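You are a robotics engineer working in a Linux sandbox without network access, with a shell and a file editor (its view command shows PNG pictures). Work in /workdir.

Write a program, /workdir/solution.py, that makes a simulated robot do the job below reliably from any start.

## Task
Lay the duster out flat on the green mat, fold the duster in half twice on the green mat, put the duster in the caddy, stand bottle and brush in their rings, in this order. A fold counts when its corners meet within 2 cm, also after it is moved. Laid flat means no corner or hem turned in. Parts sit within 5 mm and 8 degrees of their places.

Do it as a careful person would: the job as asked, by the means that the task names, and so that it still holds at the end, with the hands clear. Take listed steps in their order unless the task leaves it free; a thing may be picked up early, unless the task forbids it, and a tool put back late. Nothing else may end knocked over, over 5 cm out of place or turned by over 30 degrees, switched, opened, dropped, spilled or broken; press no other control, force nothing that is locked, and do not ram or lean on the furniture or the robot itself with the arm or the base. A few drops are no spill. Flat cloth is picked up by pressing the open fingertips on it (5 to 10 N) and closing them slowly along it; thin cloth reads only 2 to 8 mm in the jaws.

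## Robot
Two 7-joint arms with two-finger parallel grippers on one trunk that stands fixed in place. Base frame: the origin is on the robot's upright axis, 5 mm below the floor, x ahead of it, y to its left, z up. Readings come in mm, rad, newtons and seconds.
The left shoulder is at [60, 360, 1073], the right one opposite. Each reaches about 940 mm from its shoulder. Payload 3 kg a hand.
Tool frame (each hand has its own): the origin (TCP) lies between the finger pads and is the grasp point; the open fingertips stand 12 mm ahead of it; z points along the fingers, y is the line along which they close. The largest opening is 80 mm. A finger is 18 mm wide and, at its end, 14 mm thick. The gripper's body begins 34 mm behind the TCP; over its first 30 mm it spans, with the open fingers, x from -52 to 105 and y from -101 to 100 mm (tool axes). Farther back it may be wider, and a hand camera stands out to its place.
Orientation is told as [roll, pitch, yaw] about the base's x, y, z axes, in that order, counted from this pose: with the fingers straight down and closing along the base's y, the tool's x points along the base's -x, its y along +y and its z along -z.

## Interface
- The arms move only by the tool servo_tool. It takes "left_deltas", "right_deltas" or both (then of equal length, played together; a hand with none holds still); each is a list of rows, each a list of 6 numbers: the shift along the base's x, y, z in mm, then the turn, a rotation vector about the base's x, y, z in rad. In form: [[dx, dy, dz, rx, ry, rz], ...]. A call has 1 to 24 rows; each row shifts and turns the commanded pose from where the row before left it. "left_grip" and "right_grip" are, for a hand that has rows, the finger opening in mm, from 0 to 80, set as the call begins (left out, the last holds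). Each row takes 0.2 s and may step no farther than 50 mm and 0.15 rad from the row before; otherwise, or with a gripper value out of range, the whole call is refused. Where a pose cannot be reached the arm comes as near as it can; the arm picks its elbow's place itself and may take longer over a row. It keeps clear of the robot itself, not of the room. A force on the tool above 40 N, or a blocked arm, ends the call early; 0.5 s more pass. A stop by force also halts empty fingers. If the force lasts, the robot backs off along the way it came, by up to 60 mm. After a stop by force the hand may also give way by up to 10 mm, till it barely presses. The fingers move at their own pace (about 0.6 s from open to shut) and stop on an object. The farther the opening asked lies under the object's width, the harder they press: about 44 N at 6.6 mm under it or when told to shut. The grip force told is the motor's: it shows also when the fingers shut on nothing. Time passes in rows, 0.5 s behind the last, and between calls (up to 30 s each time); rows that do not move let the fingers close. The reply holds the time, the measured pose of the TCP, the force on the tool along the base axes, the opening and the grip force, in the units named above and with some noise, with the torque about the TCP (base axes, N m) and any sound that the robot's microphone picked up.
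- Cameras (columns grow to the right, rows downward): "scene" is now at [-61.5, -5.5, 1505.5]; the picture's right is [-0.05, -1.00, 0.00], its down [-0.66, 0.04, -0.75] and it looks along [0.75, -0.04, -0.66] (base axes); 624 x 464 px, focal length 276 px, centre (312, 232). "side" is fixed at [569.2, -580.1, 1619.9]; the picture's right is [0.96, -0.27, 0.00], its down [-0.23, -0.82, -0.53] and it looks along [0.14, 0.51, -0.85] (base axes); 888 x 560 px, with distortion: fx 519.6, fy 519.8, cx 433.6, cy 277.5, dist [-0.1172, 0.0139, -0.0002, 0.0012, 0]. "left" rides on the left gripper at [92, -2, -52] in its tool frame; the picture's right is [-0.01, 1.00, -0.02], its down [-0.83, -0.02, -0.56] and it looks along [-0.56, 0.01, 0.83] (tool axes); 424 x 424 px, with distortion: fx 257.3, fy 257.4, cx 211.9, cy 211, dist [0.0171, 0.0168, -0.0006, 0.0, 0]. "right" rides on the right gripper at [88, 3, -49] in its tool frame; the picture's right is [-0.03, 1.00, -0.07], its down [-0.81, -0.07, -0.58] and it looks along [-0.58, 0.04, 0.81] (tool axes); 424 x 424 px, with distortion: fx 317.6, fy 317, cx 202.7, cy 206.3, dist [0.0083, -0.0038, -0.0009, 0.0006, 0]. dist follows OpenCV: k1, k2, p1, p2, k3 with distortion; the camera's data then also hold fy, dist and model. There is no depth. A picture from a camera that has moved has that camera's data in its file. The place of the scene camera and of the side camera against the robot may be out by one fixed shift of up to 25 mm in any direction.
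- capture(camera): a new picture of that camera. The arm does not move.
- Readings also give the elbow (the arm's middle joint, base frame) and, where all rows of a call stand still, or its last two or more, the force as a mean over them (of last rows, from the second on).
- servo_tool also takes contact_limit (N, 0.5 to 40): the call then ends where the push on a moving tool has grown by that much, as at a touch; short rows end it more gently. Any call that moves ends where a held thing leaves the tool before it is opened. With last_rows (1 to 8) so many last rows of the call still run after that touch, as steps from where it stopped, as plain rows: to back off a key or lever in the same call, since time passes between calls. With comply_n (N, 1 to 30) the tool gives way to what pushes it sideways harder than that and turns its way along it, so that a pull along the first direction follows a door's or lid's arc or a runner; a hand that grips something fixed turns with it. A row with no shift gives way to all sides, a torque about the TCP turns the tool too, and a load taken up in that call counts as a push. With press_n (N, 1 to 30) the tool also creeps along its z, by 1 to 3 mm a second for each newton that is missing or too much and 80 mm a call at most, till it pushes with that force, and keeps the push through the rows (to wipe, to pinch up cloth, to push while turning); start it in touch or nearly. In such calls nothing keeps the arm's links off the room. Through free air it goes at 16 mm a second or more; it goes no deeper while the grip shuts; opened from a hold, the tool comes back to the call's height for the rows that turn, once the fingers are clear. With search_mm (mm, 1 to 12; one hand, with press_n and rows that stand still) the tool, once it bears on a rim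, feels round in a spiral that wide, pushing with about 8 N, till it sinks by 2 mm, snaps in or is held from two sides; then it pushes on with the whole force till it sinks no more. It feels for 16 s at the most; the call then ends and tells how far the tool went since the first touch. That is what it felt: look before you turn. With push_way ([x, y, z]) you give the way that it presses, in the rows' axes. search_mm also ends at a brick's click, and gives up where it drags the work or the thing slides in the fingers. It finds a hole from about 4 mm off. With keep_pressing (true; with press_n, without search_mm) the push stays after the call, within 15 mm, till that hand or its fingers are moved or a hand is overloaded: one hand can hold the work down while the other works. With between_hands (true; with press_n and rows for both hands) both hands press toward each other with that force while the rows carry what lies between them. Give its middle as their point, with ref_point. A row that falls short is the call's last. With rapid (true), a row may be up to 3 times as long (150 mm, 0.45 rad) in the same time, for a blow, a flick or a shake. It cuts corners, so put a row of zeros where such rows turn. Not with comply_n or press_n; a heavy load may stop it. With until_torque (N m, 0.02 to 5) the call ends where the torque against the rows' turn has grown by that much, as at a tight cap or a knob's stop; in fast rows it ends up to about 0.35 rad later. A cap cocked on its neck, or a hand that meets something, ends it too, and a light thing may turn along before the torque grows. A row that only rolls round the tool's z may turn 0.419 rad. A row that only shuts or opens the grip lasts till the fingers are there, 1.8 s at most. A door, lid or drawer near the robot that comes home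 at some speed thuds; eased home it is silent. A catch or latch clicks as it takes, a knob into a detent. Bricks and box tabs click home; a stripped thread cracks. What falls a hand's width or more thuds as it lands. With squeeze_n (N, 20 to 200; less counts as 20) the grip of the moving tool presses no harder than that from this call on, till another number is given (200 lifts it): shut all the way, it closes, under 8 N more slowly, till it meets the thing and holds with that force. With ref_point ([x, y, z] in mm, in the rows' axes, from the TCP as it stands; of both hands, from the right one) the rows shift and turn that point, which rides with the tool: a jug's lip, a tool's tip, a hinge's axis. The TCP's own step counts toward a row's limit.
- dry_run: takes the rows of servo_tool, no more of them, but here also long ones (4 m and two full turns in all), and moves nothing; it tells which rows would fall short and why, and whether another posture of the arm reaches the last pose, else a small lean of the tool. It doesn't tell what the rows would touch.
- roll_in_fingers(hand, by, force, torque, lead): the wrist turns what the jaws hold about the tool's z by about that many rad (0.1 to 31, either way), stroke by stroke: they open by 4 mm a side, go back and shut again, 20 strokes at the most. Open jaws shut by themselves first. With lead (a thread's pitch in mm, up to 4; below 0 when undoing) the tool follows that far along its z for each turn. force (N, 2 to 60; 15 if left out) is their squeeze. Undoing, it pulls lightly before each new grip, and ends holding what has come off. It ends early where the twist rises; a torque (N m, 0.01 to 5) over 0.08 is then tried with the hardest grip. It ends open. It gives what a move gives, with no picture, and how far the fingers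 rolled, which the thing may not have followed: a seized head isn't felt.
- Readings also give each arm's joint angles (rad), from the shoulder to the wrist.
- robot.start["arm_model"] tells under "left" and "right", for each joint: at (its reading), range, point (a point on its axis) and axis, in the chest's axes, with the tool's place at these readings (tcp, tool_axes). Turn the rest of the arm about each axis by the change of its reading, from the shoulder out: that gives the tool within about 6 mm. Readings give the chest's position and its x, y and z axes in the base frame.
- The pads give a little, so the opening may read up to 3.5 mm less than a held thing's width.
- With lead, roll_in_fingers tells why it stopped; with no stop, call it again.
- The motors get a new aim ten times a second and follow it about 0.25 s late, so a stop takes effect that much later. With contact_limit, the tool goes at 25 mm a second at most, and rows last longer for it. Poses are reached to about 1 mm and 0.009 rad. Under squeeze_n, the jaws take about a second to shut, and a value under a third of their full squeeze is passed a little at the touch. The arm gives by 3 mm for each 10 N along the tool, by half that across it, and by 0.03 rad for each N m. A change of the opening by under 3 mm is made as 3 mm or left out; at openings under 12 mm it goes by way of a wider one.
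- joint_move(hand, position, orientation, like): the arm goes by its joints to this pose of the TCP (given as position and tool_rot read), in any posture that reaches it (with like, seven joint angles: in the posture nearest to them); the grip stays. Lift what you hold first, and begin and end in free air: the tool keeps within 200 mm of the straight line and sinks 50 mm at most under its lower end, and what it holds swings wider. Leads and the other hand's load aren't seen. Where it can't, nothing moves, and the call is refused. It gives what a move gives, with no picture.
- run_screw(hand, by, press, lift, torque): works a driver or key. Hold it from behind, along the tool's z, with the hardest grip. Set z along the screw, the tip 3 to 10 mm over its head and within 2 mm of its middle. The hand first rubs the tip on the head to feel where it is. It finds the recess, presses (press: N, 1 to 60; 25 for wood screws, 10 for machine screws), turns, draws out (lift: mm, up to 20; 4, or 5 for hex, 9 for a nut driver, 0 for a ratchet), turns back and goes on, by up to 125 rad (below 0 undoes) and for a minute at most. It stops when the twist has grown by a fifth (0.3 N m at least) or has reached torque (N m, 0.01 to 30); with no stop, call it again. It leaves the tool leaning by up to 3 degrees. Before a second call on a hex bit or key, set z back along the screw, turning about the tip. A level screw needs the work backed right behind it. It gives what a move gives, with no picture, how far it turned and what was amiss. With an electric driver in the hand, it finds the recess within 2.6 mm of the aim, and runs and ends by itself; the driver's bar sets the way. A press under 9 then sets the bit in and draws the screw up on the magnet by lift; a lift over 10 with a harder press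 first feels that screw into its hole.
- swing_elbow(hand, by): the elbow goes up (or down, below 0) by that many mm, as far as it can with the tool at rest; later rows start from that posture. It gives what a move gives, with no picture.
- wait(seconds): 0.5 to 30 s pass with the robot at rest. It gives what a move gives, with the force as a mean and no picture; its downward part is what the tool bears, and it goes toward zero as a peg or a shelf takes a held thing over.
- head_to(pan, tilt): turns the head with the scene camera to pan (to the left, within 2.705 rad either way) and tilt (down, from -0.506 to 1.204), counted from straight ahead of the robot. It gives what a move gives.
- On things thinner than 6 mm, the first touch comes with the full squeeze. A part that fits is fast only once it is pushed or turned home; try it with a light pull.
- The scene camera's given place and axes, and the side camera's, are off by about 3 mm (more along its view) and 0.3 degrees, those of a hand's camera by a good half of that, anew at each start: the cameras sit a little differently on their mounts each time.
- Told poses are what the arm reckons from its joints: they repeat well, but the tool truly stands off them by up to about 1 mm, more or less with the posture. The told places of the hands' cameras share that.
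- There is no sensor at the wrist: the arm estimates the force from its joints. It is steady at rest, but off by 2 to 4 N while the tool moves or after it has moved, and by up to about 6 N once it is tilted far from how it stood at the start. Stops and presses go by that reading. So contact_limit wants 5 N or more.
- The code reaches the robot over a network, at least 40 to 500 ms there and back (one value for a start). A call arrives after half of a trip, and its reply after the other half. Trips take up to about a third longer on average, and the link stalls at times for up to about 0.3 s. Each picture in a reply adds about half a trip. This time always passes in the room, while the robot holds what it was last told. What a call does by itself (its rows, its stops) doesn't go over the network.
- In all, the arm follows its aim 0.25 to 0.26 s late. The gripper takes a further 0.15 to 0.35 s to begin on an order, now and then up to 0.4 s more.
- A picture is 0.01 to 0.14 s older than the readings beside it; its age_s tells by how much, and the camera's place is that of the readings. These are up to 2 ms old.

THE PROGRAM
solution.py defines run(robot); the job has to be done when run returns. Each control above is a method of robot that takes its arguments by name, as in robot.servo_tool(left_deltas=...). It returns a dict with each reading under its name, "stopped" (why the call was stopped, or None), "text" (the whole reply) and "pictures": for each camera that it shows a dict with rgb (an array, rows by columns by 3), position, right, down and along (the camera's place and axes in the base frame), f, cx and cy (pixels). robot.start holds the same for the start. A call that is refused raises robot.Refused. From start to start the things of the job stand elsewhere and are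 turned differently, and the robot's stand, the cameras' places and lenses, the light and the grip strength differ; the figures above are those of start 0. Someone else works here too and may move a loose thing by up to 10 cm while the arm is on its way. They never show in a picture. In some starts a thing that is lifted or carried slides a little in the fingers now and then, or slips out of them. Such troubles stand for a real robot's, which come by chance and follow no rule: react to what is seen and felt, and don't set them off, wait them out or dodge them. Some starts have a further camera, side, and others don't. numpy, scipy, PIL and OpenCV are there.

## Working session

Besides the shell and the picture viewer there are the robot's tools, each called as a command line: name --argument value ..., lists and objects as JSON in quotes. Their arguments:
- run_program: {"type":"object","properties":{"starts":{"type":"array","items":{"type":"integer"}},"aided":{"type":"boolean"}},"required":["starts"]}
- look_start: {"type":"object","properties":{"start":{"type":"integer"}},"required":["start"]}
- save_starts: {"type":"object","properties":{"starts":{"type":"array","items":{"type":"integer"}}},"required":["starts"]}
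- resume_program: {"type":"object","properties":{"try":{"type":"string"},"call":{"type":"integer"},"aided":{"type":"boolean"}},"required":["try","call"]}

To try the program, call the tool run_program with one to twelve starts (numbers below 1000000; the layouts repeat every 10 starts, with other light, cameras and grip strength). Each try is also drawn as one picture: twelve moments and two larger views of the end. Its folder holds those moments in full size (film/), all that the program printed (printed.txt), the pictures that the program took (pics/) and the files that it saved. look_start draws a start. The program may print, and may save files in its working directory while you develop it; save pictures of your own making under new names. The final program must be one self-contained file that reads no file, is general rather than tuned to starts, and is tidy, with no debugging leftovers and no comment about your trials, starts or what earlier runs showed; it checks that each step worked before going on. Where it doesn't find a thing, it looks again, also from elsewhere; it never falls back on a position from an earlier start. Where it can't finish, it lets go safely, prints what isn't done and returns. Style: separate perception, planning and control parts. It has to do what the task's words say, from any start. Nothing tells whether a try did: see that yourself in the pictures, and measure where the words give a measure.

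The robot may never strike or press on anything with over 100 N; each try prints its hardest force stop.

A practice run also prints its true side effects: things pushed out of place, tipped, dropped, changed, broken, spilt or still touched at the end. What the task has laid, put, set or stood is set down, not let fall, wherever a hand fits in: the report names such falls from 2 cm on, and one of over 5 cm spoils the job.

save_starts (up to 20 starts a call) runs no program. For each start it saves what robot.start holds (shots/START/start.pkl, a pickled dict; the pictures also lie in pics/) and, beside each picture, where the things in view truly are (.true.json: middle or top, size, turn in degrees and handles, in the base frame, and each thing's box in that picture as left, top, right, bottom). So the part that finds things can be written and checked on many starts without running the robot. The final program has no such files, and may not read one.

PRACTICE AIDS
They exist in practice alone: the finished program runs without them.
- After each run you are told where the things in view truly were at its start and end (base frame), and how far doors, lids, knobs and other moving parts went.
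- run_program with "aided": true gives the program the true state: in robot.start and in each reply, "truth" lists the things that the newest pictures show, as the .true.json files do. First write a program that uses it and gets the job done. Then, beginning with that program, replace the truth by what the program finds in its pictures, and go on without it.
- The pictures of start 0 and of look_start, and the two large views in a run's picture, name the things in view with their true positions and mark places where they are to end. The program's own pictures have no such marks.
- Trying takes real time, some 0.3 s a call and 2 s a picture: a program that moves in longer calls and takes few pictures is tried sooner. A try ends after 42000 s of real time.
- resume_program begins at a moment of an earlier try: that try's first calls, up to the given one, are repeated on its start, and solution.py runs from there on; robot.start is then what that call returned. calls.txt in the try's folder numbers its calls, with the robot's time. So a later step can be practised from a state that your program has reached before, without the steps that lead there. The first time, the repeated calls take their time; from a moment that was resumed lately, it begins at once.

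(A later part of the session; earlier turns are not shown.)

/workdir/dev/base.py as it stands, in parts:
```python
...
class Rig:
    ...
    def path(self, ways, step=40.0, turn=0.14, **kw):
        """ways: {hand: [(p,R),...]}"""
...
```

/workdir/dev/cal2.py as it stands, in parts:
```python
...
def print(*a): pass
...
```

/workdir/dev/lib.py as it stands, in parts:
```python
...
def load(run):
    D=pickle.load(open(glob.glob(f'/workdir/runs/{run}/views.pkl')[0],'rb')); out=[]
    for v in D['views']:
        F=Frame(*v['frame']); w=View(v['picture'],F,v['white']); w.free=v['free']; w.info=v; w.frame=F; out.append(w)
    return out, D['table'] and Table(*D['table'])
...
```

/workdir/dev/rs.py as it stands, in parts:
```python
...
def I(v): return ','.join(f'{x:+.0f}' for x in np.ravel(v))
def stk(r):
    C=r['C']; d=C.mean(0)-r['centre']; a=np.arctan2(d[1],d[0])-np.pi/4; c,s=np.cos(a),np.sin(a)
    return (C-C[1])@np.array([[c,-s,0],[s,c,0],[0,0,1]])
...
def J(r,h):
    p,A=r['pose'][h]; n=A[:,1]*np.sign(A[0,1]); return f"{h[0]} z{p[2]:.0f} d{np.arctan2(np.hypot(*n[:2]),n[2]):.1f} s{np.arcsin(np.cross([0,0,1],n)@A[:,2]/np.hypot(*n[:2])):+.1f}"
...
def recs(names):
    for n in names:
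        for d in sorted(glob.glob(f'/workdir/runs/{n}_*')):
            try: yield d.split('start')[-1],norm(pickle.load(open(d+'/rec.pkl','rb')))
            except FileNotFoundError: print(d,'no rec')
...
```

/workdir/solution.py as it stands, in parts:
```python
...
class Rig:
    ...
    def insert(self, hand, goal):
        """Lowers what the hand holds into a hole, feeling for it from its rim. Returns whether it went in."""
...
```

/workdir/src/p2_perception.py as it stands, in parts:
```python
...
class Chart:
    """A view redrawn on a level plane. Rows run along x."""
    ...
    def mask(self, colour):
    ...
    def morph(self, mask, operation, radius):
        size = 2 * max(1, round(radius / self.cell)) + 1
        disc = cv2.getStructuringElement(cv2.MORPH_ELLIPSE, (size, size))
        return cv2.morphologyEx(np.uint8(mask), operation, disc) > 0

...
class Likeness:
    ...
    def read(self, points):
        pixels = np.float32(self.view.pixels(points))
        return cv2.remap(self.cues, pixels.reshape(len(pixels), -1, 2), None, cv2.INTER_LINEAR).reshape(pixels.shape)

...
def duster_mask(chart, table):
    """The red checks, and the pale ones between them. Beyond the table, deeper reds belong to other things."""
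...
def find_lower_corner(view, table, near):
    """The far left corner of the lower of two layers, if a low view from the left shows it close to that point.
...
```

View /workdir/tmp/hv.png

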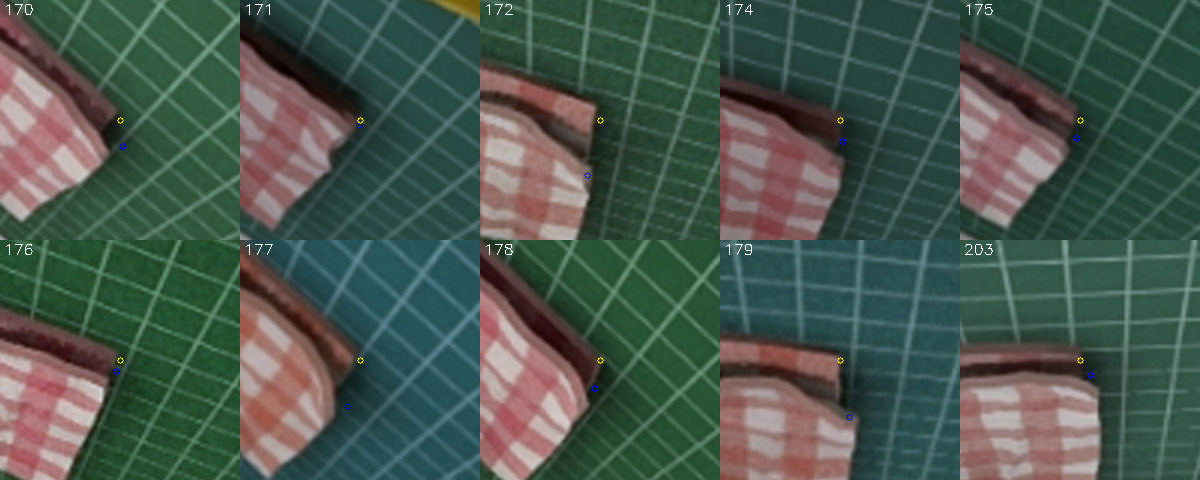

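```bash
cd /workdir && for r in 047_start110 049_start120 050_start130 051_start140 052_start150 053_start160; do echo $r; grep -h -A1 "^LAY" runs/$r/solution.py | tr -d '\n' | tr -s ' '; echo; grep -h "^STACK = \|^HOIST\|variant(" runs/$r/solution.py | grep -v def; done; cat > dev/st.py <<'E'
import sys; sys.path.insert(0,'/workdir/dev')
from rs import *
for run in [a for a in sys.argv[1:] if a[0]!='-']:
  T=[]
  for s,r in recs([run]):
    if 'bay' not in r or s=='145': continue
    h=r['release4']['hands'][0]; p,A=r['scoop4']['pose'][h]; nn=A[:,1]*np.sign(A[0,1]); w=np.cross([0,1,0],nn); held=-(r['scoop4']['C'][[1,2]]-p)@w
    a,b,c=(stk(r[k])[2,:2] for k in ('fold2','edge4','bay')); T.append([*a,*(b-a),*(c-b),*c,*held])
    if '-q' not in sys.argv: print(s,J(r['release4'],h),'held',I(held),'y',I(r['scoop4']['C'][[1,2],1]-p[1]),'w',r['scoop4']['w'][h],r['release4']['w'][h],'f2',I(a),'slide',I(b-a),'stow',I(c-b),'bay',I(c),'off',I(r['bay']['off']))
  print(run,np.mean(T,0),'sd',np.std(T,0))
E
python dev/st.py -q 047 049 050 051 052;  python dev/st.py 053 056
```

```text
047_start110
LAYER = 4.0CADDY_HALF = np.array([144.5, 105.0])--LAY = ((83, 255, 0.97), (83, 200, 0.97), (52, 182, 0.9), (13, 152, 0.9), (-23, 112, 0.9), (-49, 72, 1.05), (-65, 43, 1.3))
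HOIST = ((15, 90, 0.72), (65, 165, 0.8), (110, 215, 0.97), (110, 255, 0.97))
STACK = Ply(4 * LAYER, 40.0, 10.0, 7.0, LAY, 40.0)
049_start120
LAYER = 4.0CADDY_HALF = np.array([144.5, 105.0])--LAY = ((83, 255, 0.97), (83, 200, 0.97), (52, 182, 0.9), (13, 152, 0.9), (-23, 112, 0.9), (-49, 72, 1.05), (-65, 43, 1.3))
HOIST = ((15, 90, 0.72), (65, 165, 0.8), (110, 215, 0.97), (110, 255, 0.97))
STACK = Ply(4 * LAYER, 40.0, 10.0, 7.0, LAY, 40.0)
050_start130
LAYER = 4.0CADDY_HALF = np.array([144.5, 105.0])--LAY = ((83, 255, 0.97), (83, 200, 0.97), (52, 182, 0.9), (13, 152, 0.9), (-23, 112, 0.9), (-49, 72, 1.05), (-65, 43, 1.3))
HOIST = ((28, 90, 0.97), (70, 165, 0.97), (110, 215, 0.97), (110, 255, 0.97))
STACK = Ply(4 * LAYER, 40.0, 10.0, (23.0, 34.0, 1.1), 7.0, LAY, 40.0)
051_start140
LAYER = 4.0CADDY_HALF = np.array([144.5, 105.0])--LAY = ((83, 255, 0.97), (83, 200, 0.97), (52, 182, 0.9), (13, 152, 0.9), (-23, 112, 0.9), (-49, 72, 1.05), (-65, 43, 1.3))
HOIST = ((28, 90, 0.97), (70, 165, 0.97), (110, 215, 0.97), (110, 255, 0.97))
STACK = Ply(4 * LAYER, 40.0, 10.0, (23.0, 34.0, 1.1), 7.0, LAY, 40.0)
052_start150
LAYER = 4.0CADDY_HALF = np.array([144.5, 105.0])--LAY = ((83, 255, 0.97), (83, 200, 0.97), (52, 182, 0.9), (13, 152, 0.9), (-23, 112, 0.9), (-49, 72, 1.05), (-65, 43, 1.3))
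HOIST = ((15, 90, 0.72), (65, 165, 0.8), (110, 215, 0.97), (110, 255, 0.97))
STACK = Ply(4 * LAYER, 40.0, 10.0, 7.0, LAY, 40.0)
053_start160
LAYER = 4.0DROOP = 5.0--LAY = ((83, 255, 0.97), (83, 200, 0.97), (52, 182, 0.9), (13, 152, 0.9), (-23, 112, 0.9), (-49, 72, 1.05), (-65, 43, 1.3))
HOIST = ((15, 90, 0.72), (65, 165, 0.8), (110, 215, 0.97), (110, 255, 0.97))
STACK = Ply(4 * LAYER, DUSTER_SIDE / np.array([4, 4]), 38.0, 10.0, 7.0, LAY, 40.0)
047 [ 1.1  4.9 -2.9  5.4 -7.7 -9.4 -9.5  0.9 10.8 24.3] sd [4.  3.5 1.4 1.  3.8 3.2 4.6 6.  3.2 5.1]
049 [ -2.6   4.1  -1.3   5.7  -8.8 -10.2 -12.7  -0.3  11.9  23.9] sd [3.2 3.2 1.8 2.1 4.1 3.8 6.6 5.6 4.  6.2]
050 [ 3.   2.8 -2.2  5.5 -5.1 -3.9 -4.2  4.4 10.1 28.5] sd [ 9.8  4.5  1.2  2.2  3.8  6.2 11.2  4.5  6.3  2.3]
051 [ 5.7 -0.1 -1.8  4.6 -1.2 -8.8  2.7 -4.2  9.4 28.5] sd [ 5.3  8.2  1.   1.   4.2  6.8  7.9 11.3  5.1  4.8]
052 [ 9.9 -4.5 -2.4  4.7 -7.9 -9.6 -0.4 -9.4  8.7 23. ] sd [6.4 5.6 1.5 1.7 3.  4.6 6.7 7.1 6.3 7.1]
160 l z42 d1.3 s-0.0 held +6,+25 y -3,-4 w 9.4 9.4 f2 +7,-2 slide -4,+6 stow -1,-7 bay +2,-3 off +0,+0
161 l z44 d1.3 s+0.0 held +6,+30 y -7,-6 w 9.7 9.5 f2 +12,-1 slide -4,+6 stow -6,-8 bay +3,-3 off -3,+1
162 l z43 d1.3 s+0.0 held +11,+25 y +5,+1 w 9.5 9.5 f2 +3,+5 slide -1,+5 stow -7,-12 bay -5,-2 off -4,+3
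163 r z44 d1.3 s-0.2 held -6,+31 y -16,+5 w 7.8 7.0 f2 +27,+3 slide -1,+4 stow -1,-6 bay +26,+0 off -4,-7
164 l z42 d1.3 s+0.0 held +7,+32 y +5,+0 w 9.7 9.9 f2 +7,+8 slide -2,+6 stow -10,-8 bay -5,+7 off -10,+6
165 l z42 d1.3 s-0.0 held +14,+20 y -0,-3 w 10.2 10.2 f2 +1,-2 slide -2,+6 stow -5,-14 bay -6,-10 off -1,+2
166 l z44 d1.3 s-0.0 held +14,+29 y +2,-7 w 9.2 9.2 f2 -4,+4 slide -1,+3 stow -1,-7 bay -7,-0 off -3,-2
167 l z42 d1.3 s+0.0 held +2,+14 y +2,-8 w 8.8 8.7 f2 -2,+7 slide -2,+3 stow -8,-3 bay -11,+6 off +3,+6
168 l z43 d1.3 s-0.0 held +12,+27 y -9,+1 w 9.4 9.4 f2 +12,-9 slide -2,+4 stow -5,-8 bay +4,-12 off -3,-1
169 l z42 d1.3 s+0.0 held +4,+19 y -5,-7 w 9.0 9.0 f2 +8,-0 slide -2,+7 stow -12,-5 bay -6,+2 off +2,+5
053 [ 7.1  1.4 -2.1  5.  -5.5 -8.  -0.6 -1.5  7.  25. ] sd [8.3 4.8 0.9 1.4 3.6 3.1 9.9 5.8 5.9 5.5]
170 l z43 d1.3 s-0.0 held +13,+16 y +3,-6 w 9.9 9.9 f2 -5,+1 slide -5,+6 stow -7,-15 bay -17,-8 off -3,+6
171 l z43 d1.3 s-0.0 held +7,+18 y +11,-9 w 8.6 8.6 f2 -9,+7 slide -3,+7 stow -14,-1 bay -27,+14 off -5,+4
172 l z43 d1.3 s-0.0 held +16,+31 y +10,-7 w 9.4 9.4 f2 -2,+12 slide -1,+4 stow -11,-9 bay -14,+7 off -6,+9
174 l z43 d1.3 s+0.0 held +8,+22 y +5,-1 w 10.3 10.1 f2 +2,+0 slide -3,+9 stow -17,-6 bay -19,+3 off +2,-1
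175 l z43 d1.3 s-0.2 held +15,+16 y +12,-5 w 8.8 8.4 f2 -14,+10 slide -3,+5 stow -8,-16 bay -25,-0 off -5,+5
176 l z43 d1.3 s-0.0 held +16,+15 y +11,-2 w 9.4 9.0 f2 -14,+5 slide -3,+5 stow -8,-11 bay -26,-2 off -2,+3
177 l z43 d1.3 s-0.0 held +12,+28 y +4,-5 w 8.9 8.9 f2 +0,+5 slide -3,+5 stow -11,-3 bay -14,+7 off -8,+4
178 l z44 d1.3 s-0.0 held +9,+20 y -6,-6 w 9.7 9.7 f2 +9,-6 slide -2,+5 stow -9,-7 bay -2,-8 off +1,-0
179 l z43 d1.3 s+0.0 held +6,+32 y +2,+4 w 9.0 9.0 f2 +9,+4 slide -1,+6 stow -9,-7 bay +0,+2 off -2,-2
203 r z43 d1.3 s+0.2 held +14,+17 y +4,-8 w 10.2 9.9 f2 -4,+3 slide -1,+5 stow -22,-10 bay -26,-2 off -4,+5
056 [ -2.7   4.2  -2.6   5.8 -11.7  -8.6 -17.    1.3  11.5  21.5] sd [7.8 4.8 1.4 1.4 4.6 4.5 9.3 6.4 3.6 6.1]
```

```bash
cd /workdir && cat > dev/fit.py <<'E'
from itertools import combinations
import numpy as np
def fitter(D):
    X={k:np.array([d[k] for d in D],float) for k in D[0]}
    def fit(t,ks):
        A=np.c_[np.transpose([X[k] for k in ks]),np.ones(len(D))]; b=np.linalg.lstsq(A,X[t],rcond=None)[0]; H=np.diag(A@np.linalg.pinv(A)); return round(np.sqrt(np.mean(((X[t]-A@b)/(1.0001-H))**2)),1),' '.join(f'{k}{c:+.2f}' for k,c in zip([*ks,'c'],b))
    def best(t,K,ns=(1,2,3),m=2):
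        print(t,'sd',round(X[t].std(),1),'mean',round(X[t].mean(),1))
        for n in ns:
            for e,s in sorted(fit(t,ks) for ks in combinations(K,n))[:m]: print('  ',e,s)
    return X,fit,best
E
cat > dev/reg4.py <<'E'
import sys; sys.path.insert(0,'/workdir/dev')
from rs import *; from fit import *
D=[]
for s,r in recs(sys.argv[1:]):
    if 'bay' not in r or s=='145': continue
    h=r['release4']['hands'][0]; p,A=r['scoop4']['pose'][h]; nn=A[:,1]*np.sign(A[0,1]); w=np.cross([0,1,0],nn); held=-(r['scoop4']['C']-p)@w; G=r['edge4']
    a,b,c=(stk(r[k]) for k in ('fold2','edge4','bay')); d=(c-b)[2]; dia=G['C'].mean(0)-G['centre']; q,B=r['release4']['pose'][h]
    l0=(r['scoop4']['C'][2]-r['scoop4']['C'][1])@A; l1=(r['release4']['C'][2]-r['release4']['C'][1])@B; fl=np.sign(A[1,0])
    D.append(dict(dia=(d[0]+d[1])*.707,anti=(d[0]-d[1])*.707,bx=c[2,0],by=c[2,1],x2=a[2,0],y2=a[2,1],x0=a[0,0],y0=a[0,1],x3=a[3,0],y3=a[3,1],h1=held[1],h2=held[2],hm=held.mean(),ycen=G['centre'][1]-p[1],ycor=G['C'][:,1].mean()-p[1],yaw=100*dia[1]/-dia[0],w=r['scoop4']['w'][h],dw=r['release4']['w'][h]-r['scoop4']['w'][h],skew=10*A[1,2],flip=fl,over=G['edge']-G['C'][:,0].mean(),
      clampd=held[2]-held[1]+(G['C'][2,0]-G['C'][1,0]),clampy=(r['scoop4']['C'][2]-r['scoop4']['C'][1]-G['C'][2]+G['C'][1])[1],slipz=(l1-l0)[2],slipx=(l1-l0)[0]*fl,byaw=100*r['bay']['yaw'],offx=r['bay']['off'][0],offy=r['bay']['off'][1],side=np.sign(B[1,1]*B[0,1])))
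X,fit,best=fitter(D); print(len(D),{k:f'{X[k].mean():.0f}~{X[k].std():.1f}' for k in X})
K=[k for k in X if k not in('dia','anti','bx','by')]
for t in ('dia','anti'): best(t,K)
for t in ('bx','by'): best(t,['x2','y2','x0','y0','x3','y3'],(1,2))
E
python dev/reg4.py 047 049 052 053 056
```

```text
50 {'dia': '-12~4.0', 'anti': '1~4.3', 'bx': '-8~10.1', 'by': '-2~7.3', 'x2': '3~8.1', 'y2': '2~5.6', 'x0': '7~3.0', 'y0': '1~6.0', 'x3': '8~7.5', 'y3': '2~6.1', 'h1': '10~5.1', 'h2': '24~6.2', 'hm': '19~3.9', 'ycen': '4~4.9', 'ycor': '2~4.6', 'yaw': '-2~2.5', 'w': '9~0.6', 'dw': '-0~0.2', 'skew': '0~0.7', 'flip': '1~0.4', 'over': '27~3.1', 'clampd': '8~3.9', 'clampy': '0~2.5', 'slipz': '1~3.1', 'slipx': '1~1.5', 'byaw': '-2~2.7', 'offx': '-3~3.0', 'offy': '2~4.4', 'side': '1~0.4'}
dia sd 4.0 mean -12.3
   2.9 clampd+0.74 c-18.47
   3.5 w-3.34 c+19.13
   2.6 w-2.40 clampd+0.64 c+4.92
   2.8 clampd+0.73 side-1.59 c-16.91
   2.5 w-2.24 clampd+0.65 byaw+0.24 c+3.78
   2.6 h1+0.10 w-2.73 clampd+0.69 c+6.78
anti sd 4.3 mean 0.6
   4.3 clampy+0.41 c+0.53
   4.4 clampd+0.22 c-1.20
   4.3 clampd+0.22 clampy+0.41 c-1.26
   4.3 clampy+0.42 offy-0.20 c+0.97
   4.2 y3-0.25 ycor+0.40 offy-0.37 c+1.17
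   4.3 clampd+0.18 clampy+0.42 offy-0.17 c-0.59
bx sd 10.1 mean -8.0
   4.7 x2+1.12 c-10.88
   7.5 x3+0.97 c-15.45
   4.6 x2+1.12 y0-0.20 c-10.68
   4.7 x2+1.07 x0+0.24 c-12.40
by sd 7.3 mean -1.8
   4.2 y2+1.08 c-3.96
   5.5 y3+0.84 c-3.79
   4.0 y2+0.85 y3+0.33 c-4.28
   4.1 x2+0.18 y2+1.24 c-4.75
```

```bash
cd /workdir && cat > dev/reg5.py <<'E'
import sys; sys.path.insert(0,'/workdir/dev')
from rs import *; from fit import *
D=[]
for run in sys.argv[1:]:
  for s,r in recs([run]):
    if 'fold2' not in r or s=='145': continue
    G,S0,M,E,F=(r[x] for x in ('edge2','scoop2','miss2','release2','fold2')); p,A=E['pose']['right']; n=A[:,1]*np.sign(A[0,1]); dip=np.arctan2(np.hypot(*n[:2]),n[2]); pm=M['pose']['right'][0]
    high=run=='052' or run>'056'; far=pm[0]+(121 if high else 190); early=21*(1.9-dip); a=stk(F)[2]
    D.append(dict(x2=a[0],y2=a[1],miss=M['C'][1,0]-far,shift=p[0]+early-far+(22 if high else 16),drag=F['C'][1,0]-M['C'][1,0],high=high,early=early,ymiss=M['C'][1,1]-pm[1]-58,yshift=p[1]-pm[1],yheld=S0['C'][2,1]-S0['pose']['right'][0][1]-50,y32=G['C'][3,1]-G['C'][2,1],stag=G['C'][0,0]-G['C'][1,0],ygrip=G['C'][2,1]-S0['pose']['right'][0][1]-58))
X,fit,best=fitter(D); print(len(D),{k:f'{X[k].mean():.0f}~{X[k].std():.1f}' for k in X})
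for t,ks in (('x2',['miss','shift','high']),('x2',['miss','shift','high','drag']),('x2',['miss','shift','high','drag','early']),('x2',['miss','shift','high','drag','stag']),('drag',['miss','shift','high','early']),('y2',['ymiss','yshift']),('y2',['ymiss','yshift','high']),('y2',['ymiss','yshift','yheld']),('y2',['ymiss','yshift','ygrip']),('y2',['ymiss','yshift','y32'])): print(t,*fit(t,ks))
E
python dev/reg5.py 050 051 052 053 056; cat > dev/lc.py <<'E'
exec(open('/workdir/dev/lib.py').read())
sys.path.insert(0,'/workdir/dev'); import rs
ims=[]; Er=[]
for run in sys.argv[1:]:
  for s,R in rs.recs([run]):
    if 'miss2' not in R: continue
    V,T=load(f'{run}_start{s}'); r=R['miss2']; v=V[r['view']-1]; C=r['C']
    ch=Chart(v,C[1,:2],30.,0.,0.25); im=np.uint8((ch.rgb/v.white*230).clip(0,255))[...,::-1].copy()
    for m,c in ((duster_mask(ch,T),(255,255,0)),(ch.mask('red'),(0,255,255))): im[m&~ch.morph(m,cv2.MORPH_ERODE,.25)]=c
    cv2.circle(im,(120,120),3,(255,0,0),-1); ims.append(im[::-1,::-1])
    Er.append(find_lower_corner(v,T,r['expected'])-C[1,:2])
print(' '.join(rs.I(e) for e in Er),np.mean(Er,0),np.std(Er,0))
ims+=[ims[0]*0]*(-len(ims)%5); cv2.imwrite('/workdir/tmp/hv.png',np.vstack([np.hstack(ims[i:i+5]) for i in range(0,len(ims),5)]))
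E
python dev/lc.py 056
```

```text
49 {'x2': '5~8.9', 'y2': '1~6.4', 'miss': '-4~6.6', 'shift': '-0~10.8', 'drag': '6~5.2', 'high': '0~0.4', 'early': '2~2.3', 'ymiss': '-7~6.2', 'yshift': '-2~6.1', 'yheld': '-5~4.5', 'y32': '1~4.4', 'stag': '6~4.4', 'ygrip': '-1~4.0'}
x2 5.7 miss-1.56 shift+0.84 high+2.34 c-1.24
x2 4.4 miss-1.70 shift+0.98 high-2.31 drag-0.74 c+3.51
x2 4.6 miss-1.71 shift+0.98 high-2.18 drag-0.76 early+0.30 c+3.11
x2 4.5 miss-1.54 shift+0.88 high-1.65 drag-0.65 stag+0.25 c+1.82
drag 5.0 miss-0.20 shift+0.18 high-6.08 early+0.25 c+5.98
y2 4.4 ymiss-0.81 yshift+1.18 c-2.29
y2 4.5 ymiss-0.78 yshift+1.14 high-0.68 c-2.00
y2 3.7 ymiss-0.83 yshift+1.23 yheld+0.53 c+0.08
y2 2.6 ymiss-0.98 yshift+1.27 ygrip+0.85 c-2.48
y2 3.3 ymiss-1.04 yshift+1.34 y32-0.69 c-2.69
-3,+3 -5,+6 -3,+13 -1,+4 -3,+9 -2,+3 -4,+5 -0,+0 -2,+5 -0,+10 [-2.5  5.9] [1.4 3.5]
```

View /workdir/tmp/hv.png

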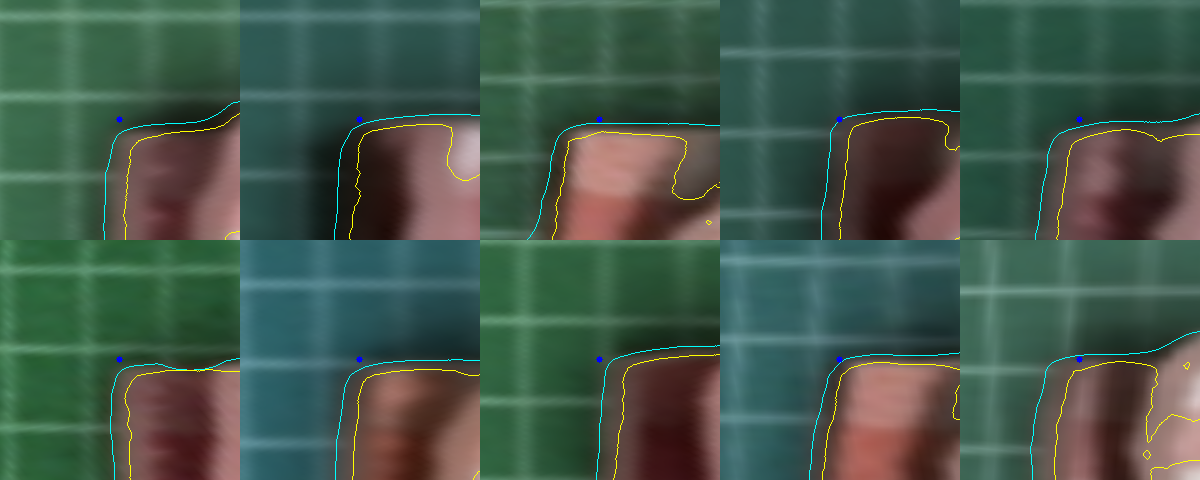

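```bash
cd /workdir && sed -i 's/find_lower_corner(v,T,r\[.expected.\])/find_corner(v,T,r["seen"]["left"]-r["misses"][0],1.0,LAYER)/' dev/lc.py && python dev/lc.py 056; python dev/lc.py 052 053; python dev/dec.py 056 | head -22
```

```text
-1,+3 -0,+5 -1,+12 +1,+3 -2,+8 -1,+2 -1,+4 +2,-1 +1,+4 +1,+10 [-0.3  5.1] [1.2 3.7]
+1,-0 +10,-2 +2,-2 +17,-8 +2,-4 +5,-2 +6,-3 +1,+0 +3,-0 -1,+2 +10,-5 +1,-3 +3,-0 +17,-5 +3,-1 +3,-0 +5,+0 +8,+6 +2,-1 +11,-7 [ 5.4 -1.9] [5. 3.]
170 r z28 d1.9 s-0.2 held +10,+26 err +2 miss +0,+6 drag +3,+0 t-x +23 gap +1,-8,+8
170 l z28 d1.5 s+0.0 held +11,+20 err +1 miss -3,+0 drag +1,-1 t-x +30 gap +0,-7,+8
171 r z30 d1.9 s-0.2 held +4,+20 err +5 miss -26,-15 drag -1,+1 t-x +46 gap +17,-1,+11
171 l z28 d1.9 s-0.0 held +8,+30 err +2 miss -2,-26 drag +1,-0 t-x +25 gap +4,+0,+10
172 r z28 d1.9 s-0.2 held +12,+28 err +5 miss -5,+10 drag +4,+0 t-x +20 gap -3,-2,+22
172 l z28 d1.5 s-0.0 held +21,+24 err +2 miss -10,+4 drag +0,+0 t-x +32 gap -1,-8,+8
174 r z27 d1.9 s-0.2 held +12,+27 err +7 miss +2,+4 drag +1,+0 t-x +22 gap +7,-3,+12
174 l z28 d1.5 s+0.0 held +13,+24 err +5 miss +3,-4 drag +3,+0 t-x +32 gap +6,-8,+11
175 r z28 d1.9 s+0.4 held -1,+24 err +4 miss +8,-1 drag +2,-1 t-x +14 gap -0,-3,+7
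175 l z37 d1.3 s-0.0 held +6,+27 err -0 miss +2,-3 drag +0,+0 t-x +36 gap -0,-2,+6
176 r z29 d1.9 s-0.2 held +6,+22 err +5 miss +5,+6 drag +3,-2 t-x +20 gap +5,-1,+7
176 l z28 d1.5 s-0.0 held +6,+30 err +0 miss +1,+0 drag -1,-2 t-x +24 gap -1,-2,+6
177 r z28 d1.9 s-0.2 held +18,+27 err +3 miss -7,+5 drag +1,+1 t-x +23 gap -1,-9,+17
177 l z28 d1.7 s+0.0 held +17,+20 err +3 miss -7,-2 drag +0,+0 t-x +30 gap +4,-8,+9
178 r z29 d1.9 s-0.2 held +11,+27 err +3 miss +2,+6 drag +3,+0 t-x +24 gap +5,-7,+13
178 l z29 d1.7 s+0.0 held +13,+25 err +6 miss +1,-1 drag +1,+1 t-x +27 gap +7,-8,+10
179 r z27 d1.9 s-0.2 held +12,+28 err +5 miss -4,+12 drag +4,+1 t-x +21 gap -4,-8,+20
179 l z37 d1.3 s+0.0 held +17,+24 err +10 miss -8,+1 drag +0,+3 t-x +39 gap +5,-11,+4
203 r z28 d1.9 s+0.2 held +5,+27 err +7 miss +3,+3 drag +3,-2 t-x +18 gap +4,-4,+8
203 l z46 d1.3 s-0.2 held +7,+26 err +5 miss -3,-6 drag +0,+0 t-x +39 gap +4,-4,+7
mean +10,+25,+4,-2,+0,+1,-0,+27,+3,-5,+10
sd [5.2 2.9 2.4 7.  8.4 1.6 1.2 8.  4.6 3.2 4.6]
```

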